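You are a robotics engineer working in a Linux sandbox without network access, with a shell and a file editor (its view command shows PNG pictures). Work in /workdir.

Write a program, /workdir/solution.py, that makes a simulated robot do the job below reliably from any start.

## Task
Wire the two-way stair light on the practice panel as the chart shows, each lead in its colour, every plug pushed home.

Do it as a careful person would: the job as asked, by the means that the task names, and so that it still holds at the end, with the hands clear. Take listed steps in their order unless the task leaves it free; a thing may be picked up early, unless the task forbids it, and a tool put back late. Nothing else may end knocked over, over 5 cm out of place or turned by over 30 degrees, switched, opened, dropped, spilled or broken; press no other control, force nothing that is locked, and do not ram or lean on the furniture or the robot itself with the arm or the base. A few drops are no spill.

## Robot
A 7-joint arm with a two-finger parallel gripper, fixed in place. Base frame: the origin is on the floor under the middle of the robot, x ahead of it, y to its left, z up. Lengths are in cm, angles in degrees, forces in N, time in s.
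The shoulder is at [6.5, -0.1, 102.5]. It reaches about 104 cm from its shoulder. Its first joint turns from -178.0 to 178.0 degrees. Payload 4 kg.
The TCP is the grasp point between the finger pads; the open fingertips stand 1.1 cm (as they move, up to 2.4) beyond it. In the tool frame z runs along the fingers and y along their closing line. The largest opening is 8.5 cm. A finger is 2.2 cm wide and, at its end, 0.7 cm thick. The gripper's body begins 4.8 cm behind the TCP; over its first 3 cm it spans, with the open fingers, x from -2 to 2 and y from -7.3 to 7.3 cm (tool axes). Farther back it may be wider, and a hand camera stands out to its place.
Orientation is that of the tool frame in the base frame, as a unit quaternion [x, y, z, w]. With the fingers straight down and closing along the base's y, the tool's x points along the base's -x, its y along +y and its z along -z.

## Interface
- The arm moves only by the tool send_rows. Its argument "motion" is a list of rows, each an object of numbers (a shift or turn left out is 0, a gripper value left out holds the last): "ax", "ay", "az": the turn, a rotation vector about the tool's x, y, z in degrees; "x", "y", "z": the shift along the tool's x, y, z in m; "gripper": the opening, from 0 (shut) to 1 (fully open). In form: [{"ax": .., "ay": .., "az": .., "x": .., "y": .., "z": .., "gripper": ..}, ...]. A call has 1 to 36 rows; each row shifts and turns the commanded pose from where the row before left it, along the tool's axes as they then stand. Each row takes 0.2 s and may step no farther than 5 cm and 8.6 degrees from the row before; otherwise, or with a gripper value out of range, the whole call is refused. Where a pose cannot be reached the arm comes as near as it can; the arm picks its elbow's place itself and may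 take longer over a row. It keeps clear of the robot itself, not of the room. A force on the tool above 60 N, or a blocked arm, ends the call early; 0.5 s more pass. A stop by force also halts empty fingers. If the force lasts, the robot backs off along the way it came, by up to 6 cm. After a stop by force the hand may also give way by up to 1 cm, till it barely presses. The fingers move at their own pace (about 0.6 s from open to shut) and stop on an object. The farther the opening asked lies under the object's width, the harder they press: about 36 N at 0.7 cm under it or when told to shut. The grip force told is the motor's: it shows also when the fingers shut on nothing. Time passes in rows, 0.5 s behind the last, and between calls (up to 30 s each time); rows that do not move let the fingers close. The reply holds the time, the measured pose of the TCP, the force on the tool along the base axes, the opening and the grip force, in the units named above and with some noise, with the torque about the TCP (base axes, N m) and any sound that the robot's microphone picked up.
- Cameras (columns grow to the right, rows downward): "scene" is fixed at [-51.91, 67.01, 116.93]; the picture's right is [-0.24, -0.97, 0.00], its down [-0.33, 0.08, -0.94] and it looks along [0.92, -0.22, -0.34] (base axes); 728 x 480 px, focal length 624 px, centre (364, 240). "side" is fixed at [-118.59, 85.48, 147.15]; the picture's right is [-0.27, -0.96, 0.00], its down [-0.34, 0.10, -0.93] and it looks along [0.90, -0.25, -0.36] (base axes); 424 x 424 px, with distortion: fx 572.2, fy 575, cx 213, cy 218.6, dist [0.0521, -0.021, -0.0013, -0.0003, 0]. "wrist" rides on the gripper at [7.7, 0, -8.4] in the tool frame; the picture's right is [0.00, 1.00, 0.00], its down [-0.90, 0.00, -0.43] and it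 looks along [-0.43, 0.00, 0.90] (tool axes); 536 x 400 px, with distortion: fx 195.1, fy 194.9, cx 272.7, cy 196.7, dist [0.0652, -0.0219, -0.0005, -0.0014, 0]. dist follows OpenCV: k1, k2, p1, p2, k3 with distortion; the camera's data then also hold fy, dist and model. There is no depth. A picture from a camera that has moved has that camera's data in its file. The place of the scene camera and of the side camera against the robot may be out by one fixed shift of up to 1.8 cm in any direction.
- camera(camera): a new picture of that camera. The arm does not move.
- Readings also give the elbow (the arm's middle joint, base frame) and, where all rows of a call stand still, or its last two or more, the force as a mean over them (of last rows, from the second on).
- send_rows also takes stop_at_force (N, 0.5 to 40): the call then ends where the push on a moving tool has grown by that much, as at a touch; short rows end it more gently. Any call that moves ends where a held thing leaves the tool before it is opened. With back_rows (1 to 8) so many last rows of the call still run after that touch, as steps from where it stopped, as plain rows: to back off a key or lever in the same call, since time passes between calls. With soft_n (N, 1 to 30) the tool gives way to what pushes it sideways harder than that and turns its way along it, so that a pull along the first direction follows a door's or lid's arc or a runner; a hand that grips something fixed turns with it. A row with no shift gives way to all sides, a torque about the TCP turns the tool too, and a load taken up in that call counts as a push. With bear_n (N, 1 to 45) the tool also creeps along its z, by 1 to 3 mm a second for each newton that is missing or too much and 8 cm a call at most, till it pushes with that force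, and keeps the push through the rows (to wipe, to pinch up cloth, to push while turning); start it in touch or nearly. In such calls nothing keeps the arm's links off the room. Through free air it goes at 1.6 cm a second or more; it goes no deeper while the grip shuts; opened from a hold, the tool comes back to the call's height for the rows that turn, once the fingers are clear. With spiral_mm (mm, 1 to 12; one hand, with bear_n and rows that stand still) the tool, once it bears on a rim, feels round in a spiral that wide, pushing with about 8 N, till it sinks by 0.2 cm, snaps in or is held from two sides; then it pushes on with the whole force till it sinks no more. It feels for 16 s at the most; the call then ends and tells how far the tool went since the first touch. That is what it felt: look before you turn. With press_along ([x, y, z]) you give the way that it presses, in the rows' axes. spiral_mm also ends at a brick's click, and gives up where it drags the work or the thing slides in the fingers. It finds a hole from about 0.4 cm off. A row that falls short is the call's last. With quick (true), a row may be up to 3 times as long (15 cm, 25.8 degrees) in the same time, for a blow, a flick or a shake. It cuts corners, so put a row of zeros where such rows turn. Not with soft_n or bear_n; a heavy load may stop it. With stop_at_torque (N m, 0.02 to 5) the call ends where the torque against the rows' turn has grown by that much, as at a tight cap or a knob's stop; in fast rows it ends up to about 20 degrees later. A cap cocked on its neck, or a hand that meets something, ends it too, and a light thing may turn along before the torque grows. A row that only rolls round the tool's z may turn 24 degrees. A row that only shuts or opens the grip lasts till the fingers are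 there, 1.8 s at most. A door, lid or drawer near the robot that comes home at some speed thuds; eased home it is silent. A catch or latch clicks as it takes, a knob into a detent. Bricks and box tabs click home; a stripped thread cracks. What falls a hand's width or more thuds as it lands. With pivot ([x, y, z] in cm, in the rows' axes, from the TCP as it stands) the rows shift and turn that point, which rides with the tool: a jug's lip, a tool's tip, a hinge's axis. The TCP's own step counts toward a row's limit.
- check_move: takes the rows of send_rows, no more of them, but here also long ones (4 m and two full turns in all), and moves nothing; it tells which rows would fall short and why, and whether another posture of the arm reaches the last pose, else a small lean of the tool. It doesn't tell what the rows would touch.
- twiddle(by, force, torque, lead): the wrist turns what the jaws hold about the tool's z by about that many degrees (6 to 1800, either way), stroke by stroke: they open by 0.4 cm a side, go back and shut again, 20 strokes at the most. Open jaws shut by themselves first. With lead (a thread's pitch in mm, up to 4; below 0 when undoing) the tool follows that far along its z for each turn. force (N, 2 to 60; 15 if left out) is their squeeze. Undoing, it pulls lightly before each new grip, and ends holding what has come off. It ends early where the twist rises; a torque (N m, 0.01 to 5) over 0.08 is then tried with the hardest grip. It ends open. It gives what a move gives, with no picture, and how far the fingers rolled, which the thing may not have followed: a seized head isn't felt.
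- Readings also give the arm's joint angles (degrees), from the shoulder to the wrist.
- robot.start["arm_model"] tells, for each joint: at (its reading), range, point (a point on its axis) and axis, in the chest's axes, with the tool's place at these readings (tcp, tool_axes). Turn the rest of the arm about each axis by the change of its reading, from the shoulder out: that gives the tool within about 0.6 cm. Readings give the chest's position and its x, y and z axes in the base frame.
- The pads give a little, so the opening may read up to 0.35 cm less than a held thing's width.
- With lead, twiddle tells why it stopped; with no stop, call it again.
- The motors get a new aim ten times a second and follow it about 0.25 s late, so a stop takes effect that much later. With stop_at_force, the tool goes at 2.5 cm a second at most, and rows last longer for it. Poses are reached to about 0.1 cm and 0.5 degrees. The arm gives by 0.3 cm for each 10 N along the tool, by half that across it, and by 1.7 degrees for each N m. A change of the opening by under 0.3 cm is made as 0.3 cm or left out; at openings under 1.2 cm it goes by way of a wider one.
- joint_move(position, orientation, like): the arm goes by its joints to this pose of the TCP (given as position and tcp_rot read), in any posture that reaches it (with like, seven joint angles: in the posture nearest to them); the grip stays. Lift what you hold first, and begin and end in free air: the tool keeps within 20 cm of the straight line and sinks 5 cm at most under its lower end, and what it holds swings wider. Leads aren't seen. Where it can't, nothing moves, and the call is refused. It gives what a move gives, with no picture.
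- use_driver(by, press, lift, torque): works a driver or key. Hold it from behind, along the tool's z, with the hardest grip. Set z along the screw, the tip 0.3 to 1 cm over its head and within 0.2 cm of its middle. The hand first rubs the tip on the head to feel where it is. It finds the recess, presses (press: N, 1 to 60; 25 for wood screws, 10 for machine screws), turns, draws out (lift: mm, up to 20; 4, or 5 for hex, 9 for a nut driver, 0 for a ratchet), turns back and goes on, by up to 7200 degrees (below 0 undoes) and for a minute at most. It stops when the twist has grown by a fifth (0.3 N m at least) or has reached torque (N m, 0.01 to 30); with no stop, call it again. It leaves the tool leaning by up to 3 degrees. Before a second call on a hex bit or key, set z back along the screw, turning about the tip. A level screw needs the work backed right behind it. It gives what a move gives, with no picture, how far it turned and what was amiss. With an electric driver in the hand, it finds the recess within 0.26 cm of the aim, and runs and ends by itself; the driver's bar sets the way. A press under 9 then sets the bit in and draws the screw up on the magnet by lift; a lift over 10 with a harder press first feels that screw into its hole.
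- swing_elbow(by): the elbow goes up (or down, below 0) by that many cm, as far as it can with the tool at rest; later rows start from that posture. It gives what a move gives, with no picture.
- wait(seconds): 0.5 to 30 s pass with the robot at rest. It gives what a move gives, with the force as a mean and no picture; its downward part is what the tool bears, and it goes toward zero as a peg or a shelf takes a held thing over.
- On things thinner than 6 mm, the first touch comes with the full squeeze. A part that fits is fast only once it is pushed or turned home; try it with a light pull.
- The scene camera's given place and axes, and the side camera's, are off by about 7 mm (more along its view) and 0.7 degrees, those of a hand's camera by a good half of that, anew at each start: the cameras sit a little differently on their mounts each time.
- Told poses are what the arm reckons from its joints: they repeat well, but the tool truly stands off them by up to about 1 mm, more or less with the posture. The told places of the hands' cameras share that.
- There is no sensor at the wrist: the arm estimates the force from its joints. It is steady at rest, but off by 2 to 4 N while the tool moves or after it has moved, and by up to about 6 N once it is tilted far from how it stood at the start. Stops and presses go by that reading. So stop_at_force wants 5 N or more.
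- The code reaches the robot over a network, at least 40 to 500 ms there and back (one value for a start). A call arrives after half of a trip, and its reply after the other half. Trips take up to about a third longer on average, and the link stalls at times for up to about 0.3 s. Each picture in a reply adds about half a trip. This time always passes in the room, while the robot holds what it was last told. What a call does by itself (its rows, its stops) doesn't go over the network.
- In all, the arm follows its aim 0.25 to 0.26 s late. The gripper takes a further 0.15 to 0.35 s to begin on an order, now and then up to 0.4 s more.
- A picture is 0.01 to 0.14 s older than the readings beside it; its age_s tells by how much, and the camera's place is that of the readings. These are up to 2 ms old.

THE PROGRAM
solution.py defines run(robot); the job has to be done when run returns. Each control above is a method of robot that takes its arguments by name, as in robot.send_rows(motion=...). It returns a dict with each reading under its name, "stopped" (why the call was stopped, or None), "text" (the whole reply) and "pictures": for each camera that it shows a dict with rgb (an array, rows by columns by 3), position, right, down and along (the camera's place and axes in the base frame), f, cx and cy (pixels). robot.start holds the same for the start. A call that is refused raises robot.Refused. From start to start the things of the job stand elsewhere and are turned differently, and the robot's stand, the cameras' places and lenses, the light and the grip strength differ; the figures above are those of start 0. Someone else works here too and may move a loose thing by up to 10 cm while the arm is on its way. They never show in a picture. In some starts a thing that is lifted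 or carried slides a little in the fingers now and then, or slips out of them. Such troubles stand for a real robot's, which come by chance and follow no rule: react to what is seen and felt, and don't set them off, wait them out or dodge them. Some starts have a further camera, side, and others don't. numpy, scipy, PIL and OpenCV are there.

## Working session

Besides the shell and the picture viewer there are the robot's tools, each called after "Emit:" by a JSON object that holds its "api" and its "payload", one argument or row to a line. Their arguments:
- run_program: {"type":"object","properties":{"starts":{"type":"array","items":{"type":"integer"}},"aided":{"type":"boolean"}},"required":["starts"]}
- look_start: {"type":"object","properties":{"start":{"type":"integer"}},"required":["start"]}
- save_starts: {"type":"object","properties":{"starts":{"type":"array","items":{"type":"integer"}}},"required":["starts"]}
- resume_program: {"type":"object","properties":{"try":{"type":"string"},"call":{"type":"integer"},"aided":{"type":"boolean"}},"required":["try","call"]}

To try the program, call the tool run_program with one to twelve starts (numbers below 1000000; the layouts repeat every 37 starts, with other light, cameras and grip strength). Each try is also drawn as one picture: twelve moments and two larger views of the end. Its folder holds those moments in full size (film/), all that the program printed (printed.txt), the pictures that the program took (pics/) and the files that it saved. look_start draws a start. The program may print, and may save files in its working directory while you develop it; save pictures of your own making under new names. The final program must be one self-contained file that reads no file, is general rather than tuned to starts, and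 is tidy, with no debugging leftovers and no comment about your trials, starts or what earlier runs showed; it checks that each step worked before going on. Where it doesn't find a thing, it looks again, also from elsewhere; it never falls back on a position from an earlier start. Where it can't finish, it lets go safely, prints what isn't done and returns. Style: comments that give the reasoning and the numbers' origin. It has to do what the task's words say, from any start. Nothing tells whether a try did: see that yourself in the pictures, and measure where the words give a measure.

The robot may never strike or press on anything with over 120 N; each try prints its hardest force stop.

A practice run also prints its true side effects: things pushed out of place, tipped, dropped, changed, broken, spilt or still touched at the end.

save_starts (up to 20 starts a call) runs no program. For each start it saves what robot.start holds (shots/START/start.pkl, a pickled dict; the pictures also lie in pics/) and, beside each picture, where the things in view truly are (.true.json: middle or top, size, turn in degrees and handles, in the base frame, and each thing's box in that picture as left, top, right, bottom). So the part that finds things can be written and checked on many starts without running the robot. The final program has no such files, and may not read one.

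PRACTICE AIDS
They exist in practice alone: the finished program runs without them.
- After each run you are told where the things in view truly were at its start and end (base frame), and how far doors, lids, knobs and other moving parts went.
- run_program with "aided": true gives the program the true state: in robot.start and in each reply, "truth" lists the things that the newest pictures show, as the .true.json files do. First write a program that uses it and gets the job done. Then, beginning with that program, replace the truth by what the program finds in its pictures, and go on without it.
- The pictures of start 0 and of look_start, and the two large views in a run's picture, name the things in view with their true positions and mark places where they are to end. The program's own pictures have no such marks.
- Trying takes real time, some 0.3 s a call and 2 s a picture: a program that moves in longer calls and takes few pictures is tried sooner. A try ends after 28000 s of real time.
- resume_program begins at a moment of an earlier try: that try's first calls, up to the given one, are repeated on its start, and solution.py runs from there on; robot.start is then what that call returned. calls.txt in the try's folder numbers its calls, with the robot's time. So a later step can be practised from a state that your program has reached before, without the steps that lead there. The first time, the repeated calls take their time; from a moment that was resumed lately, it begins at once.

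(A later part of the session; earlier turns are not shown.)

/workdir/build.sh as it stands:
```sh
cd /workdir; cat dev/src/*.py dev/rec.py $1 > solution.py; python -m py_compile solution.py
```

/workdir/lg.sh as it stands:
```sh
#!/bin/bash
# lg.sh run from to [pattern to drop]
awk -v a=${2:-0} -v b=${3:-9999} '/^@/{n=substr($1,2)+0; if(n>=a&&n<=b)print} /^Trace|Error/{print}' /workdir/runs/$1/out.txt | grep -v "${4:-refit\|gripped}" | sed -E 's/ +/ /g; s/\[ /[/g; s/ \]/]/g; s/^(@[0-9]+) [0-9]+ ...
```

Emit:
{"api": "run_program", "payload": {
  "starts": [27,28,29,30,31,32,33,34,35,36]
}}

```text
start 27: the program ran to its end; ended at 3131 s after 1628 calls; force stops 1, the hardest at 60 N; side effects: none; picture: runs/025_start27/film.png
truly, at the start (base frame, cm): red patch lead middle [34.1, 51.7, 74.3]; red patch plug middle [25.9, 48.7, 74.6], turned -60.0 degrees; red patch plug middle [27.9, 45.3, 74.6], turned -60.0 degrees; red patch lead middle [29.3, 66.6, 74.3]; red patch plug middle [24.7, 59.0, 74.6], turned -19.0 degrees; red patch plug middle [28.5, 57.8, 74.6], turned -19.0 degrees; red patch lead middle [88.2, 10.5, 75.6]; red patch plug middle [81.9, 4.6, 74.8], turned 42.0 degrees; red patch plug middle [84.8, 2.7, 74.7], turned -115.0 degrees; yellow patch lead middle [31.7, 30.0, 74.3]; yellow patch plug middle [34.2, 22.0, 74.6], turned 32.0 degrees; yellow patch plug middle [37.6, 24.1, 74.6], turned 32.0 degrees; yellow patch lead middle [47.5, 9.0, 74.3]; yellow patch plug middle [44.7, 16.8, 74.6], turned -146.0 degrees; yellow patch plug middle [41.4, 14.6, 74.6], turned -146.0 degrees; black patch lead middle [45.0, 48.5, 74.3]
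truly, at the end (base frame, cm): red patch lead middle [51.5, 37.4, 87.0]; red patch plug middle [52.9, 34.4, 79.2], turned -85.0 degrees; red patch plug middle [47.7, 39.6, 79.2], turned -78.0 degrees; red patch lead middle [53.1, 28.9, 86.2]; red patch plug middle [58.1, 29.1, 79.2], turned -85.0 degrees; red patch plug middle [49.9, 31.4, 79.2], turned 65.0 degrees; red patch lead middle [59.9, 19.1, 83.7]; red patch plug middle [63.4, 23.9, 79.2], turned -21.0 degrees; red patch plug middle [64.1, 12.6, 79.9], turned -131.0 degrees; yellow patch lead middle [58.3, 25.5, 85.5]; yellow patch plug middle [60.4, 20.9, 79.2], turned -43.0 degrees; yellow patch plug middle [55.2, 26.1, 79.2], turned -26.0 degrees; yellow patch lead middle [56.7, 23.7, 84.5]; yellow patch plug middle [52.2, 23.2, 79.2], turned -25.0 degrees; yellow patch plug middle [57.4, 18.0, 79.2], turned -33.0 degrees; black patch lead middle [55.3, 26.4, 84.5]
switch B C to lamp L: the plug did not snap home
switch A C to fuse OUT: the plug did not snap home
switch A 1 to switch B 1: the fingers did not close on the plug alone
supply N to lamp N: the plug did not snap home
lamp E to supply E: the plug has been moved
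lamp E to supply E: the plug did not snap home
lamp E to supply E: the plug has been moved
lamp E to supply E: the plug did not snap home
lamp E to supply E: the plug did not arrive: stopped in row 14: the held thing left the tool; the commanded pose is now the measured one
lamp E to supply E: the plug did not arrive: stopped in row 15: the held thing left the tool; the commanded pose is now the measured one
lamp E to supply E: the plug did not arrive: it fell short
switch B C to lamp L: the plug has been moved
switch B C to lamp L: the fingers did not close on the plug alone
switch B C to lamp L: there is no way to take the plug
switch B C to lamp L: the plug did not snap home
switch B C to lamp L: the fingers did not close on the plug alone
switch B C to lamp L: the fingers did not close on the plug alone
switch B C to lamp L: the fingers did not close on the plug alone
Not wired: lamp L

start 28: the program ran to its end; ended at 1679 s after 847 calls; force stops 0; side effects: none; picture: runs/025_start28/film.png
truly, at the start (base frame, cm): red patch lead middle [17.7, 61.8, 74.4]; red patch plug middle [9.2, 60.2, 74.6], turned -65.0 degrees; red patch plug middle [10.4, 56.7, 74.6], turned -65.0 degrees; red patch lead middle [5.1, 75.7, 74.3]; red patch plug middle [1.2, 67.8, 74.6], turned -13.0 degrees; red patch plug middle [5.1, 66.9, 74.6], turned -13.0 degrees; red patch lead middle [68.4, 17.5, 74.3]; red patch plug middle [59.8, 15.7, 74.6], turned -65.0 degrees; red patch plug middle [61.5, 12.0, 74.6], turned -65.0 degrees; yellow patch lead middle [12.6, 44.5, 74.3]; yellow patch plug middle [20.0, 40.6, 74.6], turned 77.0 degrees; yellow patch plug middle [20.9, 44.5, 74.6], turned 77.0 degrees; yellow patch lead middle [36.4, 27.2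, 74.3]; yellow patch plug middle [30.6, 33.2, 74.6], turned -122.0 degrees; yellow patch plug middle [28.5, 29.8, 74.6], turned -122.0 degrees; black patch lead middle [23.5, 61.5, 74.3]
truly, at the end (base frame, cm): red patch lead middle [37.6, 52.1, 86.7]; red patch plug middle [38.7, 48.5, 79.2], turned -65.0 degrees; red patch plug middle [33.5, 53.7, 79.2], turned -76.0 degrees; red patch lead middle [40.6, 46.9, 85.6]; red patch plug middle [44.0, 43.3, 79.2], turned -14.0 degrees; red patch plug middle [35.8, 45.5, 79.2], turned -64.0 degrees; red patch lead middle [52.5, 36.9, 87.4]; red patch plug middle [49.2, 38.1, 79.2], turned -26.0 degrees; red patch plug middle [54.4, 32.8, 79.2], turned -14.0 degrees; yellow patch lead middle [43.6, 38.6, 86.4]; yellow patch plug middle [46.2, 35.1, 79.2], turned -56.0 degrees; yellow patch plug middle [41.0, 40.3, 79.2], turned 15.0 degrees; yellow patch lead middle [42.5, 36.2, 86.4]; yellow patch plug middle [38.0, 37.3, 79.2], turned -93.0 degrees; yellow patch plug middle [43.3, 32.1, 79.2], turned 30.0 degrees; black patch lead middle [37.6, 40.5, 82.6]
switch A 2 to switch B 2: something lay under the fingers
All 14 plugs are home.

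start 29: the program ran to its end; ended at 1379 s after 759 calls; force stops 0; side effects: none; picture: runs/025_start29/film.png
truly, at the start (base frame, cm): red patch lead middle [21.8, 72.6, 74.3]; red patch plug middle [16.0, 66.0, 74.6], turned -29.0 degrees; red patch plug middle [19.5, 64.1, 74.6], turned -29.0 degrees; red patch lead middle [19.7, 82.4, 74.3]; red patch plug middle [11.9, 78.3, 74.6], turned -50.0 degrees; red patch plug middle [14.4, 75.3, 74.6], turned -50.0 degrees; red patch lead middle [75.6, 23.0, 74.3]; red patch plug middle [68.9, 17.4, 74.6], turned -37.0 degrees; red patch plug middle [72.0, 15.0, 74.6], turned -37.0 degrees; yellow patch lead middle [19.0, 49.0, 74.3]; yellow patch plug middle [24.8, 43.2, 74.6], turned 57.0 degrees; yellow patch plug middle [27.0, 46.5, 74.6], turned 57.0 degrees; yellow patch lead middle [43.6, 30.5, 74.3]; yellow patch plug middle [37.7, 36.3, 74.6], turned -120.0 degrees; yellow patch plug middle [35.7, 32.9, 74.6], turned -120.0 degrees; black patch lead middle [24.4, 64.9, 74.3]
truly, at the end (base frame, cm): red patch lead middle [41.5, 56.1, 87.0]; red patch plug middle [37.1, 57.3, 79.2], turned -90.0 degrees; red patch plug middle [42.3, 52.0, 79.2], turned -33.0 degrees; red patch lead middle [45.0, 50.8, 85.9]; red patch plug middle [39.3, 49.1, 79.2], turned 9.0 degrees; red patch plug middle [47.5, 46.8, 79.2], turned -26.0 degrees; red patch lead middle [57.5, 41.9, 82.7]; red patch plug middle [52.8, 41.6, 79.2], turned -35.0 degrees; red patch plug middle [58.0, 36.3, 79.2], turned 39.0 degrees; yellow patch lead middle [48.4, 42.3, 86.8]; yellow patch plug middle [44.6, 43.8, 79.2], turned -65.0 degrees; yellow patch plug middle [49.8, 38.6, 79.2], turned -80.0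 degrees; yellow patch lead middle [45.8, 40.1, 86.4]; yellow patch plug middle [41.6, 40.9, 79.2], turned -72.0 degrees; yellow patch plug middle [46.8, 35.6, 79.2], turned -15.0 degrees; black patch lead middle [41.1, 44.2, 83.0]
switch A C to fuse OUT: the plug did not snap home
All 14 plugs are home.

start 30: the program ran to its end; ended at 1261 s after 645 calls; force stops 0; side effects: none; picture: runs/025_start30/film.png
truly, at the start (base frame, cm): red patch lead middle [23.4, 58.5, 74.5]; red patch plug middle [14.5, 59.4, 74.7], turned -85.0 degrees; red patch plug middle [15.2, 55.3, 74.6], turned -80.0 degrees; red patch lead middle [11.0, 59.3, 74.3]; red patch plug middle [4.9, 53.4, 74.6], turned -41.0 degrees; red patch plug middle [7.9, 50.8, 74.6], turned -41.0 degrees; red patch lead middle [73.4, 18.5, 74.3]; red patch plug middle [66.5, 13.0, 74.6], turned -39.0 degrees; red patch plug middle [69.6, 10.5, 74.6], turned -39.0 degrees; yellow patch lead middle [23.7, 39.1, 74.3]; yellow patch plug middle [25.6, 31.0, 74.6], turned 28.0 degrees; yellow patch plug middle [29.2, 32.9, 74.6], turned 28.0 degrees; yellow patch lead middle [46.4, 12.4, 74.3]; yellow patch plug middle [45.4, 20.7, 74.6], turned -159.0 degrees; yellow patch plug middle [41.7, 19.2, 74.6], turned -159.0 degrees; black patch lead middle [21.2, 56.2, 74.3]
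truly, at the end (base frame, cm): red patch lead middle [44.4, 42.0, 87.3]; red patch plug middle [39.3, 42.0, 79.2], turned -74.0 degrees; red patch plug middle [47.5, 39.7, 79.2], turned -46.0 degrees; red patch lead middle [41.9, 48.8, 86.4]; red patch plug middle [42.3, 45.0, 79.2], turned -75.0 degrees; red patch plug middle [37.1, 50.2, 79.2], turned -87.0 degrees; red patch lead middle [55.9, 33.4, 87.3]; red patch plug middle [58.0, 29.3, 79.2], turned -15.0 degrees; red patch plug middle [52.8, 34.5, 79.2], turned 86.0 degrees; yellow patch lead middle [45.4, 33.0, 85.8]; yellow patch plug middle [46.8, 28.6, 79.2], turned -32.0 degrees; yellow patch plug middle [41.6, 33.8, 79.2], turned 4.0 degrees; yellow patch lead middle [47.9, 34.4, 86.4]; yellow patch plug middle [49.8, 31.5, 79.2], turned -105.0 degrees; yellow patch plug middle [44.6, 36.8, 79.2], turned -40.0 degrees; black patch lead middle [42.0, 37.2, 83.9]
All 14 plugs are home.

start 31: the program ran to its end; ended at 2034 s after 1077 calls; force stops 0; side effects: none; picture: runs/025_start31/film.png
truly, at the start (base frame, cm): red patch lead middle [25.4, 54.6, 74.5]; red patch plug middle [16.5, 53.3, 74.6], turned -70.0 degrees; red patch plug middle [18.8, 48.7, 74.7], turned -61.0 degrees; red patch lead middle [28.5, 74.6, 74.3]; red patch plug middle [20.9, 70.0, 74.6], turned -46.0 degrees; red patch plug middle [23.7, 67.1, 74.6], turned -46.0 degrees; red patch lead middle [75.9, 15.4, 74.3]; red patch plug middle [69.3, 9.6, 74.6], turned -36.0 degrees; red patch plug middle [72.5, 7.3, 74.6], turned -36.0 degrees; yellow patch lead middle [23.0, 34.7, 74.3]; yellow patch plug middle [29.3, 29.3, 74.6], turned 63.0 degrees; yellow patch plug middle [31.1, 32.9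, 74.6], turned 63.0 degrees; yellow patch lead middle [51.9, 10.6, 74.3]; yellow patch plug middle [46.3, 16.4, 74.6], turned -119.0 degrees; yellow patch plug middle [44.4, 12.9, 74.6], turned -119.0 degrees; black patch lead middle [25.6, 52.2, 74.3]
truly, at the end (base frame, cm): red patch lead middle [44.4, 44.7, 86.9]; red patch plug middle [45.8, 41.4, 79.2], turned -76.0 degrees; red patch plug middle [40.6, 46.6, 79.2], turned -54.0 degrees; red patch lead middle [47.3, 38.8, 86.6]; red patch plug middle [51.1, 36.2, 79.2], turned -66.0 degrees; red patch plug middle [42.9, 38.5, 79.2], turned -6.0 degrees; red patch lead middle [61.0, 29.8, 86.8]; red patch plug middle [56.3, 31.0, 79.2], turned -35.0 degrees; red patch plug middle [61.5, 25.7, 79.2], turned -70.0 degrees; yellow patch lead middle [49.0, 29.4, 85.8]; yellow patch plug middle [50.4, 25.0, 79.2], turned -23.0 degrees; yellow patch plug middle [45.1, 30.2, 79.2], turned -3.0 degrees; yellow patch lead middle [51.1, 30.6, 86.2]; yellow patch plug middle [53.3, 28.0, 79.2], turned -96.0 degrees; yellow patch plug middle [48.1, 33.2, 79.2], turned -60.0 degrees; black patch lead middle [45.6, 33.5, 83.8]
supply N to lamp N: something lay under the fingers
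supply N to lamp N: the fingers did not close on the plug alone
supply N to lamp N: something lay under the fingers
supply N to lamp N: something lay under the fingers
supply N to lamp N: something lay under the fingers
supply N to lamp N: something lay under the fingers
supply N to lamp N: the fingers did not close on the plug alone
supply N to lamp N: something lay under the fingers
All 14 plugs are home.

start 32: the program ran to its end; ended at 1421 s after 748 calls; force stops 0; side effects: none; picture: runs/025_start32/film.png
truly, at the start (base frame, cm): red patch lead middle [17.9, 57.6, 74.3]; red patch plug middle [11.4, 51.7, 74.6], turned -35.0 degrees; red patch plug middle [14.6, 49.4, 74.6], turned -35.0 degrees; red patch lead middle [27.3, 70.7, 74.3]; red patch plug middle [18.6, 69.7, 74.6], turned -71.0 degrees; red patch plug middle [19.9, 65.9, 74.6], turned -71.0 degrees; red patch lead middle [75.0, 10.9, 74.3]; red patch plug middle [66.2, 9.6, 74.6], turned -69.0 degrees; red patch plug middle [67.7, 5.9, 74.6], turned -69.0 degrees; yellow patch lead middle [27.7, 34.2, 74.3]; yellow patch plug middle [31.8, 27.0, 74.6], turned 43.0 degrees; yellow patch plug middle [34.7, 29.7, 74.6], turned 43.0 degrees; yellow patch lead middle [45.5, 15.4, 74.3]; yellow patch plug middle [40.9, 22.4, 74.6], turned -132.0 degrees; yellow patch plug middle [38.2, 19.4, 74.6], turned -132.0 degrees; black patch lead middle [27.5, 57.2, 74.3]
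truly, at the end (base frame, cm): red patch lead middle [43.8, 45.6, 87.3]; red patch plug middle [40.6, 46.7, 79.2], turned -12.0 degrees; red patch plug middle [45.8, 41.4, 79.2], turned -5.0 degrees; red patch lead middle [47.3, 38.4, 86.7]; red patch plug middle [51.1, 36.2, 79.2], turned -67.0 degrees; red patch plug middle [42.9, 38.5, 79.2], turned -6.0 degrees; red patch lead middle [60.2, 30.3, 87.0]; red patch plug middle [56.3, 31.0, 79.2], turned -61.0 degrees; red patch plug middle [61.5, 25.7, 79.2], turned -15.0 degrees; yellow patch lead middle [52.2, 32.3, 85.6]; yellow patch plug middle [53.3, 28.0, 79.2], turned -35.0 degrees; yellow patch plug middle [48.1, 33.2, 79.3], turned -15.0 degrees; yellow patch lead middle [47.9, 28.9, 86.8]; yellow patch plug middle [45.1, 30.3, 79.2], turned -60.0 degrees; yellow patch plug middle [50.4, 25.0, 79.2], turned 54.0 degrees; black patch lead middle [49.9, 35.0, 86.6]
All 14 plugs are home.

start 33: the program ran to its end; ended at 2312 s after 1058 calls; force stops 0; side effects: none; picture: runs/025_start33/film.png
truly, at the start (base frame, cm): red patch lead middle [24.3, 64.2, 74.3]; red patch plug middle [20.0, 56.5, 74.6], turned -17.0 degrees; red patch plug middle [23.8, 55.4, 74.6], turned -17.0 degrees; red patch lead middle [23.3, 74.7, 74.3]; red patch plug middle [17.9, 67.7, 74.6], turned -25.0 degrees; red patch plug middle [21.5, 66.0, 74.6], turned -25.0 degrees; red patch lead middle [70.6, 11.8, 74.3]; red patch plug middle [65.0, 4.9, 74.6], turned -26.0 degrees; red patch plug middle [68.6, 3.2, 74.6], turned -26.0 degrees; yellow patch lead middle [25.4, 41.5, 74.3]; yellow patch plug middle [28.8, 35.5, 74.6], turned 22.0 degrees; yellow patch plug middle [32.5, 37.0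, 74.6], turned 22.0 degrees; yellow patch lead middle [49.6, 12.5, 74.3]; yellow patch plug middle [49.0, 20.8, 74.6], turned -162.0 degrees; yellow patch plug middle [45.2, 19.5, 74.6], turned -162.0 degrees; black patch lead middle [28.8, 58.0, 74.3]
truly, at the end (base frame, cm): red patch lead middle [48.6, 48.5, 87.1]; red patch plug middle [44.1, 50.2, 79.2], turned -85.0 degrees; red patch plug middle [49.4, 45.0, 79.2], turned -53.0 degrees; red patch lead middle [51.1, 42.6, 86.4]; red patch plug middle [54.6, 39.8, 79.2], turned -44.0 degrees; red patch plug middle [46.4, 42.0, 79.2], turned -13.0 degrees; red patch lead middle [64.5, 33.3, 86.9]; red patch plug middle [59.8, 34.5, 79.2], turned -44.0 degrees; red patch plug middle [65.1, 29.3, 79.2], turned -54.0 degrees; yellow patch lead middle [50.8, 28.5, 84.1]; yellow patch plug middle [53.9, 28.6, 79.2], turned -169.0 degrees; yellow patch plug middle [48.7, 33.8, 79.2], turned -22.0 degrees; yellow patch lead middle [55.7, 35.5, 85.8]; yellow patch plug middle [56.8, 31.5, 79.2], turned -45.0 degrees; yellow patch plug middle [51.6, 36.8, 79.2], turned -46.0 degrees; black patch lead middle [50.6, 35.8, 85.7]
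switch A 1 to switch B 1: the pin does not find the hole
switch A 1 to switch B 1: something is caught under the plug
switch A 1 to switch B 1: the pin does not find the hole
switch A 2 to switch B 2: the plug did not snap home
switch A 2 to switch B 2: the plug did not snap home
switch A 2 to switch B 2: the plug has been moved
switch A 2 to switch B 2: the plug did not snap home
All 14 plugs are home.

start 34: the program ran to its end; ended at 1715 s after 901 calls; force stops 0; side effects: none; picture: runs/025_start34/film.png
truly, at the start (base frame, cm): red patch lead middle [31.4, 67.0, 74.3]; red patch plug middle [22.8, 64.9, 74.6], turned -64.0 degrees; red patch plug middle [24.6, 61.3, 74.6], turned -64.0 degrees; red patch lead middle [11.3, 67.9, 74.3]; red patch plug middle [7.3, 60.1, 74.6], turned -14.0 degrees; red patch plug middle [11.1, 59.1, 74.6], turned -14.0 degrees; red patch lead middle [78.3, 21.4, 74.3]; red patch plug middle [73.7, 14.0, 74.7], turned -17.0 degrees; red patch plug middle [77.6, 12.5, 74.6], turned -18.0 degrees; yellow patch lead middle [26.3, 46.7, 74.3]; yellow patch plug middle [29.6, 39.0, 74.6], turned 37.0 degrees; yellow patch plug middle [32.8, 41.4, 74.6], turned 37.0 degrees; yellow patch lead middle [41.4, 20.9, 74.3]; yellow patch plug middle [42.0, 29.2, 74.6], turned -170.0 degrees; yellow patch plug middle [38.0, 28.5, 74.6], turned -170.0 degrees; black patch lead middle [23.9, 63.5, 74.5]
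truly, at the end (base frame, cm): red patch lead middle [44.6, 51.8, 86.7]; red patch plug middle [45.8, 48.5, 79.2], turned -54.0 degrees; red patch plug middle [40.6, 53.7, 79.2], turned -63.0 degrees; red patch lead middle [47.4, 45.8, 86.6]; red patch plug middle [51.1, 43.3, 79.2], turned -65.0 degrees; red patch plug middle [42.9, 45.5, 79.2], turned -3.0 degrees; red patch lead middle [56.4, 37.1, 81.9]; red patch plug middle [61.5, 32.8, 79.2], turned -86.0 degrees; red patch plug middle [56.3, 38.0, 79.2], turned 0.0 degrees; yellow patch lead middle [50.2, 36.7, 85.8]; yellow patch plug middle [45.1, 37.4, 79.2], turned -84.0 degrees; yellow patch plug middle [50.4, 32.1, 79.5], turned -38.0 degrees; yellow patch lead middle [51.9, 38.4, 86.9]; yellow patch plug middle [48.1, 40.3, 79.2], turned -75.0 degrees; yellow patch plug middle [53.3, 35.1, 79.2], turned -49.0 degrees; black patch lead middle [45.4, 41.4, 83.7]
fuse IN to supply L: something is caught under the plug
switch B C to lamp L: the arm was stopped: it fell short
lamp E to supply E: something is caught under the plug
All 14 plugs are home.

start 35: the program ran to its end; ended at 1321 s after 704 calls; force stops 0; side effects: none; picture: runs/025_start35/film.png
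truly, at the start (base frame, cm): red patch lead middle [23.6, 48.4, 74.3]; red patch plug middle [15.2, 45.8, 74.6], turned -60.0 degrees; red patch plug middle [17.2, 42.4, 74.6], turned -60.0 degrees; red patch lead middle [29.5, 72.3, 74.3]; red patch plug middle [22.0, 67.6, 74.6], turned -45.0 degrees; red patch plug middle [24.8, 64.8, 74.6], turned -45.0 degrees; red patch lead middle [85.7, 5.6, 74.3]; red patch plug middle [76.9, 4.6, 74.6], turned -71.0 degrees; red patch plug middle [78.2, 0.9, 74.6], turned -71.0 degrees; yellow patch lead middle [32.2, 35.1, 74.3]; yellow patch plug middle [33.3, 27.1, 74.6], turned 17.0 degrees; yellow patch plug middle [37.2, 28.2, 74.6], turned 17.0 degrees; yellow patch lead middle [52.2, 11.6, 74.3]; yellow patch plug middle [47.2, 18.3, 74.6], turned -129.0 degrees; yellow patch plug middle [44.7, 15.2, 74.6], turned -129.0 degrees; black patch lead middle [35.9, 56.6, 74.3]
truly, at the end (base frame, cm): red patch lead middle [47.6, 40.7, 87.1]; red patch plug middle [49.4, 37.9, 79.2], turned -85.0 degrees; red patch plug middle [44.1, 43.1, 79.2], turned -67.0 degrees; red patch lead middle [50.9, 35.4, 86.5]; red patch plug middle [54.6, 32.7, 79.2], turned -34.0 degrees; red patch plug middle [46.4, 34.9, 79.2], turned -5.0 degrees; red patch lead middle [63.6, 26.3, 86.6]; red patch plug middle [65.1, 22.2, 79.2], turned -46.0 degrees; red patch plug middle [59.8, 27.4, 79.2], turned -25.0 degrees; yellow patch lead middle [52.5, 22.1, 82.5]; yellow patch plug middle [53.9, 21.5, 79.2], turned -37.0 degrees; yellow patch plug middle [48.7, 26.7, 79.2], turned -18.0 degrees; yellow patch lead middle [55.4, 28.6, 86.7]; yellow patch plug middle [51.6, 29.7, 79.2], turned -28.0 degrees; yellow patch plug middle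 [56.9, 24.5, 79.2], turned -35.0 degrees; black patch lead middle [49.4, 31.3, 81.7]
All 14 plugs are home.

start 36: the program ran to its end; ended at 1408 s after 704 calls; force stops 0; side effects: none; picture: runs/025_start36/film.png
truly, at the start (base frame, cm): red patch lead middle [26.4, 55.2, 74.3]; red patch plug middle [17.7, 53.8, 74.6], turned -68.0 degrees; red patch plug middle [19.2, 50.1, 74.6], turned -68.0 degrees; red patch lead middle [16.3, 67.2, 74.3]; red patch plug middle [10.2, 60.9, 74.6], turned -31.0 degrees; red patch plug middle [13.6, 58.8, 74.6], turned -31.0 degrees; red patch lead middle [86.7, 11.0, 74.3]; red patch plug middle [77.9, 11.4, 74.6], turned -80.0 degrees; red patch plug middle [78.6, 7.4, 74.6], turned -80.0 degrees; yellow patch lead middle [29.7, 34.3, 74.3]; yellow patch plug middle [35.9, 28.7, 74.6], turned 62.0 degrees; yellow patch plug middle [37.8, 32.3, 74.6], turned 62.0 degrees; yellow patch lead middle [49.2, 18.9, 74.3]; yellow patch plug middle [44.5, 25.7, 74.6], turned -131.0 degrees; yellow patch plug middle [41.9, 22.7, 74.6], turned -131.0 degrees; black patch lead middle [35.6, 54.1, 74.3]
truly, at the end (base frame, cm): red patch lead middle [48.3, 48.6, 86.5]; red patch plug middle [49.4, 45.0, 79.2], turned -45.0 degrees; red patch plug middle [44.1, 50.2, 79.2], turned -47.0 degrees; red patch lead middle [51.0, 42.6, 86.4]; red patch plug middle [54.6, 39.7, 79.2], turned -22.0 degrees; red patch plug middle [46.4, 42.0, 79.2], turned -17.0 degrees; red patch lead middle [64.3, 34.4, 86.3]; red patch plug middle [59.8, 34.5, 79.2], turned -53.0 degrees; red patch plug middle [65.1, 29.3, 79.2], turned -17.0 degrees; yellow patch lead middle [55.2, 35.5, 86.2]; yellow patch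 plug middle [56.8, 31.5, 79.2], turned 1.0 degrees; yellow patch plug middle [51.6, 36.7, 79.2], turned -5.0 degrees; yellow patch lead middle [53.3, 33.0, 86.2]; yellow patch plug middle [48.7, 33.8, 79.2], turned -92.0 degrees; yellow patch plug middle [53.9, 28.6, 79.2], turned 3.0 degrees; black patch lead middle [48.5, 37.6, 83.6]
lamp E to supply E: the pin does not find the hole
All 14 plugs are home.
```

```bash
cd /workdir; md5sum solution.py; ls runs/025_start27 ; head -5 runs/025_start27/calls.txt; grep -n -i "stop\|pop\|thud" runs/025_start27/calls.txt | head -20
```

```text
6b467eff0509dfd05c37fa7da52b6240  solution.py
calls.txt
film
film.png
pics
printed.txt
solution.py
1 1.4 s send_rows
2 2.1 s send_rows
3 2.9 s send_rows
4 11.6 s joint_move
5 11.7 s check_move
```

View /workdir/runs/025_start27/film.png

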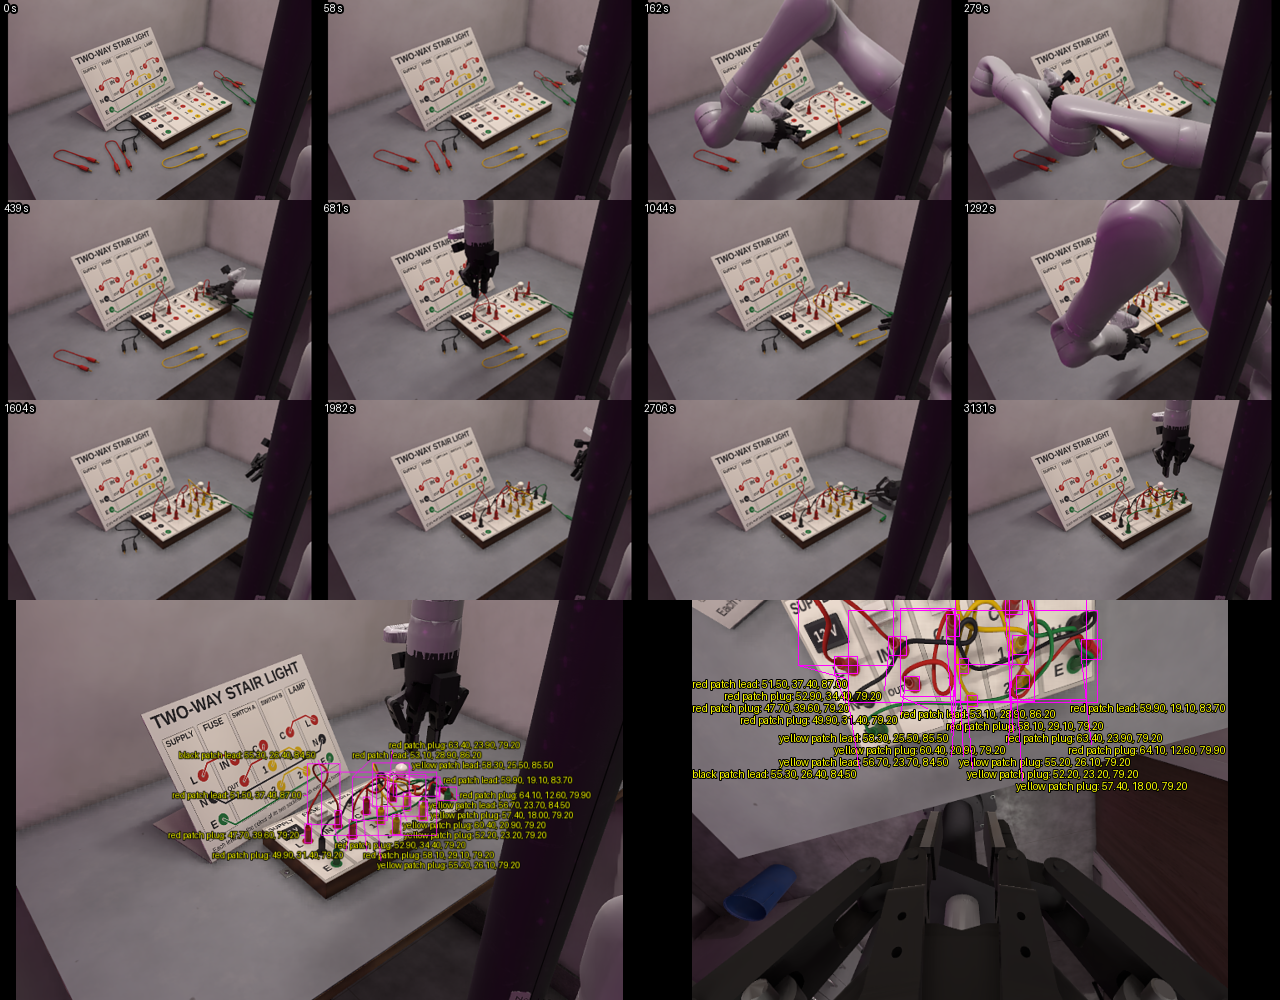

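```bash
cd /workdir; sh build.sh; cp -r dev/src dev/src_run025; echo ok
```

```text
ok
```

Emit:
{"api": "run_program", "payload": {
  "starts": [27,34,31,33]
}}

```text
start 27: the program ran to its end; ended at 2014 s after 997 calls; force stops 0; side effects: none; picture: runs/026_start27/film.png
truly, at the start (base frame, cm): red patch lead middle [34.1, 51.7, 74.3]; red patch plug middle [25.9, 48.7, 74.6], turned -60.0 degrees; red patch plug middle [27.9, 45.3, 74.6], turned -60.0 degrees; red patch lead middle [29.3, 66.6, 74.3]; red patch plug middle [24.7, 59.0, 74.6], turned -19.0 degrees; red patch plug middle [28.5, 57.8, 74.6], turned -19.0 degrees; red patch lead middle [88.2, 10.5, 75.6]; red patch plug middle [81.9, 4.6, 74.8], turned 42.0 degrees; red patch plug middle [84.8, 2.7, 74.7], turned -115.0 degrees; yellow patch lead middle [31.7, 30.0, 74.3]; yellow patch plug middle [34.2, 22.0, 74.6], turned 32.0 degrees; yellow patch plug middle [37.6, 24.1, 74.6], turned 32.0 degrees; yellow patch lead middle [47.5, 9.0, 74.3]; yellow patch plug middle [44.7, 16.8, 74.6], turned -146.0 degrees; yellow patch plug middle [41.4, 14.6, 74.6], turned -146.0 degrees; black patch lead middle [45.0, 48.5, 74.3]
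truly, at the end (base frame, cm): red patch lead middle [52.2, 35.3, 85.8]; red patch plug middle [52.9, 34.4, 79.2], turned -85.0 degrees; red patch plug middle [47.7, 39.6, 79.2], turned -79.0 degrees; red patch lead middle [55.0, 32.4, 86.0]; red patch plug middle [58.1, 29.1, 79.2], turned -45.0 degrees; red patch plug middle [49.9, 31.4, 79.2], turned -15.0 degrees; red patch lead middle [63.1, 21.2, 83.8]; red patch plug middle [63.4, 23.9, 79.2], turned 44.0 degrees; red patch plug middle [68.6, 18.7, 79.2], turned 152.0 degrees; yellow patch lead middle [55.1, 24.3, 81.8]; yellow patch plug middle [60.4, 20.9, 79.2], turned -87.0 degrees; yellow patch plug middle [55.2, 26.1, 79.2], turned -23.0 degrees; yellow patch lead middle [58.2, 22.2, 84.2]; yellow patch plug middle [52.2, 23.2, 79.2], turned -67.0 degrees; yellow patch plug middle [57.4, 18.0, 79.2], turned -34.0 degrees; black patch lead middle [54.4, 29.7, 84.6]
switch B C to lamp L: a plug is not quite home
switch A 2 to switch B 2: something is caught under the plug
lamp E to supply E: the plug did not snap home
All 14 plugs are home.

start 34: the program ran to its end; ended at 2407 s after 1258 calls; force stops 0; side effects: none; picture: runs/026_start34/film.png
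truly, at the start (base frame, cm): red patch lead middle [31.4, 67.0, 74.3]; red patch plug middle [22.8, 64.9, 74.6], turned -64.0 degrees; red patch plug middle [24.6, 61.3, 74.6], turned -64.0 degrees; red patch lead middle [11.3, 67.9, 74.3]; red patch plug middle [7.3, 60.1, 74.6], turned -14.0 degrees; red patch plug middle [11.1, 59.1, 74.6], turned -14.0 degrees; red patch lead middle [78.3, 21.4, 74.3]; red patch plug middle [73.7, 14.0, 74.7], turned -17.0 degrees; red patch plug middle [77.6, 12.5, 74.6], turned -18.0 degrees; yellow patch lead middle [26.3, 46.7, 74.3]; yellow patch plug middle [29.6, 39.0, 74.6], turned 37.0 degrees; yellow patch plug middle [32.8, 41.4, 74.6], turned 37.0 degrees; yellow patch lead middle [41.4, 20.9, 74.3]; yellow patch plug middle [42.0, 29.2, 74.6], turned -170.0 degrees; yellow patch plug middle [38.0, 28.5, 74.6], turned -170.0 degrees; black patch lead middle [23.9, 63.5, 74.5]
truly, at the end (base frame, cm): red patch lead middle [44.5, 52.0, 86.8]; red patch plug middle [45.8, 48.5, 79.2], turned -62.0 degrees; red patch plug middle [40.6, 53.7, 79.2], turned -72.0 degrees; red patch lead middle [47.5, 45.8, 86.5]; red patch plug middle [51.1, 43.3, 79.2], turned -67.0 degrees; red patch plug middle [42.9, 45.5, 79.2], turned -5.0 degrees; red patch lead middle [61.8, 38.0, 85.0]; red patch plug middle [56.3, 38.1, 79.2], turned -35.0 degrees; red patch plug middle [61.5, 32.8, 79.2], turned -48.0 degrees; yellow patch lead middle [48.9, 38.1, 84.5]; yellow patch plug middle [45.1, 37.3, 79.2], turned -16.0 degrees; yellow patch plug middle [50.3, 32.1, 79.2], turned 63.0 degrees; yellow patch lead middle [48.3, 33.3, 81.0]; yellow patch plug middle [48.1, 40.3, 79.2], turned -77.0 degrees; yellow patch plug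 middle [49.6, 27.9, 74.7], turned 44.0 degrees; black patch lead middle [44.5, 40.2, 83.3]
switch A 2 to switch B 2: something is caught under the plug
Not wired: switch B 1

start 31: the program ran to its end; ended at 1704 s after 875 calls; force stops 0; side effects: none; picture: runs/026_start31/film.png
truly, at the start (base frame, cm): red patch lead middle [25.4, 54.6, 74.5]; red patch plug middle [16.5, 53.3, 74.6], turned -70.0 degrees; red patch plug middle [18.8, 48.7, 74.7], turned -61.0 degrees; red patch lead middle [28.5, 74.6, 74.3]; red patch plug middle [20.9, 70.0, 74.6], turned -46.0 degrees; red patch plug middle [23.7, 67.1, 74.6], turned -46.0 degrees; red patch lead middle [75.9, 15.4, 74.3]; red patch plug middle [69.3, 9.6, 74.6], turned -36.0 degrees; red patch plug middle [72.5, 7.3, 74.6], turned -36.0 degrees; yellow patch lead middle [23.0, 34.7, 74.3]; yellow patch plug middle [29.3, 29.3, 74.6], turned 63.0 degrees; yellow patch plug middle [31.1, 32.9, 74.6], turned 63.0 degrees; yellow patch lead middle [51.9, 10.6, 74.3]; yellow patch plug middle [46.3, 16.4, 74.6], turned -119.0 degrees; yellow patch plug middle [44.4, 12.9, 74.6], turned -119.0 degrees; black patch lead middle [25.6, 52.2, 74.3]
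truly, at the end (base frame, cm): red patch lead middle [44.3, 44.1, 87.0]; red patch plug middle [45.8, 41.4, 79.2], turned -75.0 degrees; red patch plug middle [40.6, 46.7, 79.2], turned -70.0 degrees; red patch lead middle [47.4, 39.1, 86.4]; red patch plug middle [51.1, 36.2, 79.2], turned -7.0 degrees; red patch plug middle [42.9, 38.5, 79.2], turned -4.0 degrees; red patch lead middle [59.6, 30.4, 81.7]; red patch plug middle [61.5, 25.7, 79.2], turned -16.0 degrees; red patch plug middle [56.3, 31.0, 79.2], turned 81.0 degrees; yellow patch lead middle [48.5, 28.9, 86.2]; yellow patch plug middle [50.4, 25.0, 79.2], turned -26.0 degrees; yellow patch plug middle [45.1, 30.2, 79.2], turned -5.0 degrees; yellow patch lead middle [51.0, 30.6, 86.2]; yellow patch plug middle [53.3, 28.0, 79.2], turned -95.0 degrees; yellow patch plug middle [48.1, 33.2, 79.2], turned -60.0 degrees; black patch lead middle [50.5, 37.2, 86.6]
switch B C to lamp L: the plug did not arrive: it fell short
switch A C to fuse OUT: the plug did not arrive: it fell short
supply N to lamp N: the fingers did not close on the plug alone
supply N to lamp N: the fingers did not close on the plug alone
supply N to lamp N: something lay under the fingers
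supply N to lamp N: the fingers did not close on the plug alone
All 14 plugs are home.

start 33: the program ran to its end; ended at 2017 s after 926 calls; force stops 0; side effects: none; picture: runs/026_start33/film.png
truly, at the start (base frame, cm): red patch lead middle [24.3, 64.2, 74.3]; red patch plug middle [20.0, 56.5, 74.6], turned -17.0 degrees; red patch plug middle [23.8, 55.4, 74.6], turned -17.0 degrees; red patch lead middle [23.3, 74.7, 74.3]; red patch plug middle [17.9, 67.7, 74.6], turned -25.0 degrees; red patch plug middle [21.5, 66.0, 74.6], turned -25.0 degrees; red patch lead middle [70.6, 11.8, 74.3]; red patch plug middle [65.0, 4.9, 74.6], turned -26.0 degrees; red patch plug middle [68.6, 3.2, 74.6], turned -26.0 degrees; yellow patch lead middle [25.4, 41.5, 74.3]; yellow patch plug middle [28.8, 35.5, 74.6], turned 22.0 degrees; yellow patch plug middle [32.5, 37.0, 74.6], turned 22.0 degrees; yellow patch lead middle [49.6, 12.5, 74.3]; yellow patch plug middle [49.0, 20.8, 74.6], turned -162.0 degrees; yellow patch plug middle [45.2, 19.5, 74.6], turned -162.0 degrees; black patch lead middle [28.8, 58.0, 74.3]
truly, at the end (base frame, cm): red patch lead middle [48.6, 48.6, 87.1]; red patch plug middle [44.1, 50.2, 79.2], turned -85.0 degrees; red patch plug middle [49.4, 45.0, 79.2], turned -54.0 degrees; red patch lead middle [51.0, 42.6, 86.4]; red patch plug middle [54.6, 39.7, 79.2], turned -29.0 degrees; red patch plug middle [46.4, 42.0, 79.2], turned -15.0 degrees; red patch lead middle [64.5, 33.1, 86.9]; red patch plug middle [59.8, 34.5, 79.2], turned -45.0 degrees; red patch plug middle [65.1, 29.3, 79.2], turned -76.0 degrees; yellow patch lead middle [49.2, 30.7, 83.8]; yellow patch plug middle [48.7, 33.8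, 79.3], turned 89.0 degrees; yellow patch plug middle [53.9, 28.6, 79.2], turned 22.0 degrees; yellow patch lead middle [55.0, 34.8, 86.4]; yellow patch plug middle [56.8, 31.5, 79.2], turned -81.0 degrees; yellow patch plug middle [51.6, 36.8, 79.2], turned -67.0 degrees; black patch lead middle [49.1, 38.3, 82.1]
switch A 2 to switch B 2: the plug did not snap home
switch A 2 to switch B 2: the plug did not snap home
All 14 plugs are home.
```

```bash
cd /workdir; W=200 bash lg.sh 026_start34 330 9999 "refit\|gripped\|pushed\|lowered\|spiral\|gaps" | sed -E 's/pick\[[^]]*\]//' | cut -c1-175 | head -70
```

```text
@364 inspected 6
@364 height switch A C 0.03
@364 height fuse OUT 0.10
@380 found [switch A 1 | switch B 1] [1.17 -15.41 -3.33] [y[3.5 -12.1 -3.3][-0.83 0.56 0] q0.88 | y[-11.6 -10.1 -3.3][0.99 -0.13 0] q0.90 | y[1.2 -15.4 -3.3][-0.81 0.58 0] q0.
@380 plan c6.7 y[3.5 -12.1 -3.3][-0.83 0.56 0] q0.88 a64 d0.5 m0  -> switch A 1 [-1.1 -1.9 4.8] [60 0 64] n7
@415 found [switch B 1] [0 -7 -1] [y[4.9 -8 -0.6][0.2 0.52 0.83] q0.94 | y[-11.6 -10.1 -3.3][0.99 -0.13 0] q0.90 | y[-12.2 -14 -3.3][0.99 -0.13 0] q0.87]
@428 found [switch B 1] [0 -9 1.2] [y[4.6 -8.8 -1.8][-0.27 -0.59 -0.76] q0.95 | y[-11.6 -10 -3.3][0.99 -0.13 0] q0.88 | y[-12.2 -14 -3.3][0.99 -0.13 0] q0.84]
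@441 found [switch B 1] [-9 2 1.2] [y[-12.1 -14.1 -3.3][0.99 -0.14 -0] q0.89 | y[4.6 -8.8 -1.8][-0.29 -0.59 -0.75] q0.94 | y[-11.6 -10.1 -3.3][0.99 -0.14 -0] q0.89]
@454 found [switch B 1] [4.55 -8.81 -1.83] [y[5 -8 -0.6][0.25 0.51 0.83] q0.94 | y[-11.7 -10.1 -3.3][0.99 -0.14 0] q0.87 | y[-12.3 -14 -3.3][0.99 -0.13 0] q0.84]
@466 found [switch B 1] [9 2 1.2] [y[-12.3 -14 -3.3][0.99 -0.14 0] q0.86 | y[-11.7 -10 -3.3][0.99 -0.14 0] q0.88 | y[4.9 -8.2 -1][0.22 0.51 0.83] q0.93]
@466 plan c3.0 y[4.9 -8.2 -1][0.22 0.51 0.83] q0.93 a120 d0.5 m0  -> None [5.6 -11.9 -0.9] [150 0 60] n4
@496 found [switch B 1] [3.88 -10.94 -2.29] [y[-11.6 -10.1 -3.3][0.99 -0.13 0] q0.89 | y[7.9 -9.9 -3.3][0.96 0.28 -0] q0.92 | y[-12.2 -14 -3.3][0.99 -0.13 0] q0.84]
@496 plan c12.1 y[7.9 -9.9 -3.3][0.96 0.28 -0] q0.92 a60 d0.5 m20  -> None [9.8 -13 0.3] [-165 0 -0] n4
@527 found [switch B 1] [9.87 -13.1 -2.4] [y[-11.7 -10 -3.3][0.99 -0.13 0] q0.86 | y[8.5 -9.8 -3.3][0.95 0.3 -0] q0.92 | y[-12.3 -14 -3.3][0.99 -0.13 0] q0.85]
@527 plan c11.7 y[8.5 -9.8 -3.3][0.95 0.3 -0] q0.92 a60 d0.5 m20  -> None [9.8 -13 0.3] [-165 0 -0] n4
@550 found [switch B 1] [9.92 -12.99 -2.24] [y[-11.7 -10.1 -3.3][0.99 -0.13 0] q0.87 | y[-12.3 -14 -3.3][0.99 -0.13 0] q0.85 | y[8.5 -10 -3.3][0.96 0.28 -0] q0.92]
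@550 plan c12.4 y[8.5 -10 -3.3][0.96 0.28 -0] q0.92 a60 d0.5 m21  -> None [9.8 -13 0.3] [15 0 -0] n4
@577 found [switch B 1] [9.98 -13.03 -2.32] [y[-11.8 -10 -3.3][0.99 -0.14 0] q0.87 | y[8.6 -9.8 -3.3][0.95 0.3 0] q0.93 | y[-12.3 -14 -3.3][0.99 -0.14 0] q0.85]
@577 plan c10.6 y[8.6 -9.8 -3.3][0.95 0.3 0] q0.93 a60 d0.5 m21  -> None [9.8 -13 0.3] [15 0 -0] n4
@604 found [switch B 1] [9.86 -13.03 -2.38] [y[-11.8 -10 -3.3][0.99 -0.13 0] q0.87 | y[8.6 -9.8 -3.3][0.95 0.31 0] q0.93 | y[-12.3 -14 -3.3][0.99 -0.14 0] q0.84]
@604 plan c11.2 y[8.6 -9.8 -3.3][0.95 0.31 0] q0.93 a60 d0.5 m20  -> None [9.8 -13 0.3] [-165 0 -0] n4
@629 found [switch B 1] [9.93 -13.06 -2.37] [y[-11.7 -10.1 -3.3][0.99 -0.13 0] q0.88 | y[8 -9.6 -3.3][0.96 0.3 0] q0.92 | y[-12.3 -14 -3.3][0.99 -0.13 0] q0.85]
@629 plan c14.7 y[8 -9.6 -3.3][0.96 0.3 0] q0.92 a60 d0.5 m35  -> None [7.8 -13 0.3] [-165 0 -0] n4
@655 found [switch B 1] [7.9 -12.97 -2.33] [y[-11.7 -10.1 -3.3][0.99 -0.13 0] q0.87 | y[7.5 -10.8 -3.3][0.99 0.13 0] q0.93 | y[-12.3 -14 -3.3][0.99 -0.13 0] q0.84]
@655 plan c8.3 y[7.5 -10.8 -3.3][0.99 0.13 0] q0.93 a90 d0.5 m1  -> None [10.7 -12.8 -0.5] [15 0 -30] n4
@685 found [switch B 1] [10.02 -13.01 -2.3] [y[-11.7 -10 -3.3][0.99 -0.14 0] q0.88 | y[-12.3 -14 -3.3][0.99 -0.14 0] q0.85 | y[9 -11.2 -3.3][0.99 0.11 0] q0.91]
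@685 plan c6.1 y[9 -11.2 -3.3][0.99 0.11 0] q0.91 a90 d0.5 m0  -> None [12.7 -13 -0.5] [180 0 30] n4
@709 found [switch B 1] [11.95 -13 -2.29] [y[-11.6 -10.1 -3.3][0.99 -0.13 0] q0.89 | y[9.5 -9.8 -3.3][0.96 0.27 0] q0.92 | y[-12.4 -14 -3.3][0.99 -0.13 0] q0.85]
@709 plan c14.0 y[9.5 -9.8 -3.3][0.96 0.27 0] q0.92 a60 d0.5 m36  -> None [9.8 -13 0.3] [15 0 -0] n4
@733 found [switch B 1] [9.74 -13.09 -2.39] [y[8.4 -10 -3.3][0.97 0.23 -0] q0.92 | y[-11.8 -10 -3.3][0.99 -0.13 0] q0.87 | y[-12.3 -14 -3.3][0.99 -0.13 0] q0.84]
@733 plan c7.9 y[8.4 -10 -3.3][0.97 0.23 -0] q0.92 a90 d0.5 m1  -> None [10.7 -12.8 -0.5] [15 0 -30] n4
@760 found [switch B 1] [9.94 -13.04 -2.32] [y[-11.8 -10 -3.3][0.99 -0.13 0] q0.87 | y[-12.3 -14 -3.3][0.99 -0.13 0] q0.85 | y[9.1 -11.5 -3.3][1 0.04 0] q0.90]
@760 plan c5.3 y[9.1 -11.5 -3.3][1 0.04 0] q0.90 a90 d0.5 m0  -> None [12.7 -13 -0.5] [180 0 30] n4
@782 found [switch B 1] [12.02 -12.97 -2.32] [y[-11.8 -10 -3.3][0.99 -0.14 0] q0.88 | y[9.8 -9.6 -3.3][0.96 0.29 -0] q0.93 | y[-12.3 -14 -3.3][0.99 -0.14 0] q0.84]
@782 plan c14.6 y[9.8 -9.6 -3.3][0.96 0.29 -0] q0.93 a60 d0.5 m35  -> None [9.8 -13 0.3] [-165 0 -0] n4
@806 found [switch B 1] [9.95 -12.95 -2.13] [y[-11.8 -10 -3.3][0.99 -0.14 0] q0.86 | y[8.6 -10 -3.3][0.97 0.22 0] q0.92 | y[-12.3 -14 -3.3][0.99 -0.14 0] q0.84]
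@806 plan c7.4 y[8.6 -10 -3.3][0.97 0.22 0] q0.92 a90 d0.5 m1  -> None [10.7 -12.8 -0.5] [15 0 -30] n4
@830 found [switch B 1] [10.07 -13 -2.27] [y[-11.7 -10.1 -3.3][0.99 -0.14 0] q0.87 | y[9 -11.6 -3.3][1 0.02 0] q0.91 | y[-12.4 -14 -3.3][0.99 -0.13 0] q0.84]
@830 plan c5.2 y[9 -11.6 -3.3][1 0.02 0] q0.91 a90 d0.5 m1  -> None [12.7 -13 -0.5] [0 0 -30] n4
@857 found [switch A 2 | switch B 2] [-12.18 -14.03 -3.33] [y[9.6 -9.9 -3.3][0.97 0.25 0] q0.92 | y[-11.6 -10.1 -3.3][0.99 -0.13 0] q0.90 | y[-12.1 -14 -3.3][0.99 -0.12 0] q0.
@857 plan c10.6 y[-12.1 -14 -3.3][0.99 -0.12 0] q0.86 a64 d0.5 m0  -> switch A 2 [-1.4 -5.8 4.8] [50 0 64] n7
@888 found [switch B 2] [0 -7 -1] [y[2.9 -10.2 -1.7][-0.56 -0.63 -0.53] q0.86 | y[9.7 -9.7 -3.3][0.97 0.26 0] q0.92 | y[6.8 -5.6 1.3][0.57 0.7 0.43] q0.56]
@888 plan c10.6 y[2.9 -10.2 -1.7][-0.56 -0.63 -0.53] q0.86 a80 d0.5 m0  -> switch B 2 [8.1 -6.1 4.2] [110 0 80] n5
@917 trouble something is caught under the plug False
@930 found [switch B 2] [2.48 -10.53 0] [y[3.8 -9.1 -1.3][-0.38 -0.38 -0.84] q0.78 | y[5.5 -8.3 -3.3][0.95 0.32 -0] q0.86]
@930 plan c4.8 y[5.5 -7.1 2.6][0.35 0.64 0.69] q0.86 a120 d0.8 m0  -> None [9.7 -10.5 4.5] [-57 -44 -42] n4
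@932 recheck failed True
@940 cord 0.32 [0.08 0.09 -0.03]
@941 towed stopped in row 17: the force on the tool changed by as much as was asked
@956 found [switch B 2] [7.26 -10.12 1.45] [y[6.3 -9.8 -2.2][-0.27 -0.73 -0.63] q0.83 | y[6.5 -8.7 -3.3][0.99 -0.1 -0] q0.83]
@956 plan c6.1 y[2.7 -7.5 -0.2][0.74 0.11 0.66] q0.83 a120 d0.5 m0  -> None [6 -11.5 2.5] [-140 -26 -17] n4
@962 cord 0.24 [0.05 0.05 0.01]
@963 towed None
@984 found [switch B 2] [10 -10.98 -2.5] [y[9 -8.3 -3.3][0.99 -0.15 -0] q0.77 | y[11 -9.5 -2][0.2 -0.71 -0.67] q0.94]
@984 plan c4.3 y[10.2 -6.8 0.6][-0.24 0.83 0.51] q0.94 a120 d0.8 m0  -> None [8 -13.1 2.2] [-45 0 -0] n4
@990 cord 0.24 [0.06 -0.01 0.06]
@991 towed None
@1009 found [switch B 2] [9.91 -14.97 -2.62] [y[6.9 -9.9 -2.1][-0.18 -0.76 -0.63] q0.81 | y[8.4 -8.1 -3.3][1 -0.09 -0] q0.87]
@1009 plan c3.5 y[0 -4.2 1.2][0 0 -1] q1.00 a48 d1.1 m0  -> switch A 2 [0.2 -5.6 5.9] [100 0 48] n7
@1048 found [switch B 2] [0 -7 -1] [y[8.4 -8.1 -3.3][0.99 -0.15 0] q0.83 | y[1.5 -10 -2.2][-0.1 -0.77 -0.63] q0.89]
@1048 plan c5.7 y[1.5 -10 -2.2][-0.1 -0.77 -0.63] q0.89 a72 d0.8 m0  -> switch B 2 [9 -5.1 4.5] [150 0 72] n5
@1083 inspected 9
@1083 height switch A 2 0.05
@1083 height switch B 2 0.00
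@1121 found [supply N | lamp N] [-30 -13.31 -3.35] [b[-26.4 -11.7 -3.3][0.42 -0.91 0] q0.85 | b[-30.1 -13.3 -3.3][0.42 -0.91 0] q0.85]
@1121 plan c4.9 b[-26.4 -11.7 -3.3][0.42 -0.91 0] q0.85 a72 d0.5 m0  -> supply N [-13.7 -1.8 4.5] [120 0 72] n5
@1154 found [lamp N] [-26.39 -11.68 -3.34] [b[-30.3 -13.3 -3.3][-0.24 -0.97 0] q0.90]
@1154 plan c5.9 b[-30.3 -13.3 -3.3][-0.24 -0.97 0] q0.90 a64 d0.5 m0  -> lamp N [14.8 -2.1 4.8] [90 0 64] n5
@1190 found [lamp E | supply E] [29.49 -14.96 -3.35] [g[29.3 -16.5 -3.3][-0.49 -0.87 0] q0.88 | g[25.9 -14.7 -3.3][-0.51 -0.86 0] q0.86]
@1190 plan c4.4 g[25.9 -14.7 -3.3][-0.51 -0.86 0] q0.86 a64 d0.5 m0  -> lamp E [15.2 -6.3 4.8] [100 0 64] n5
```

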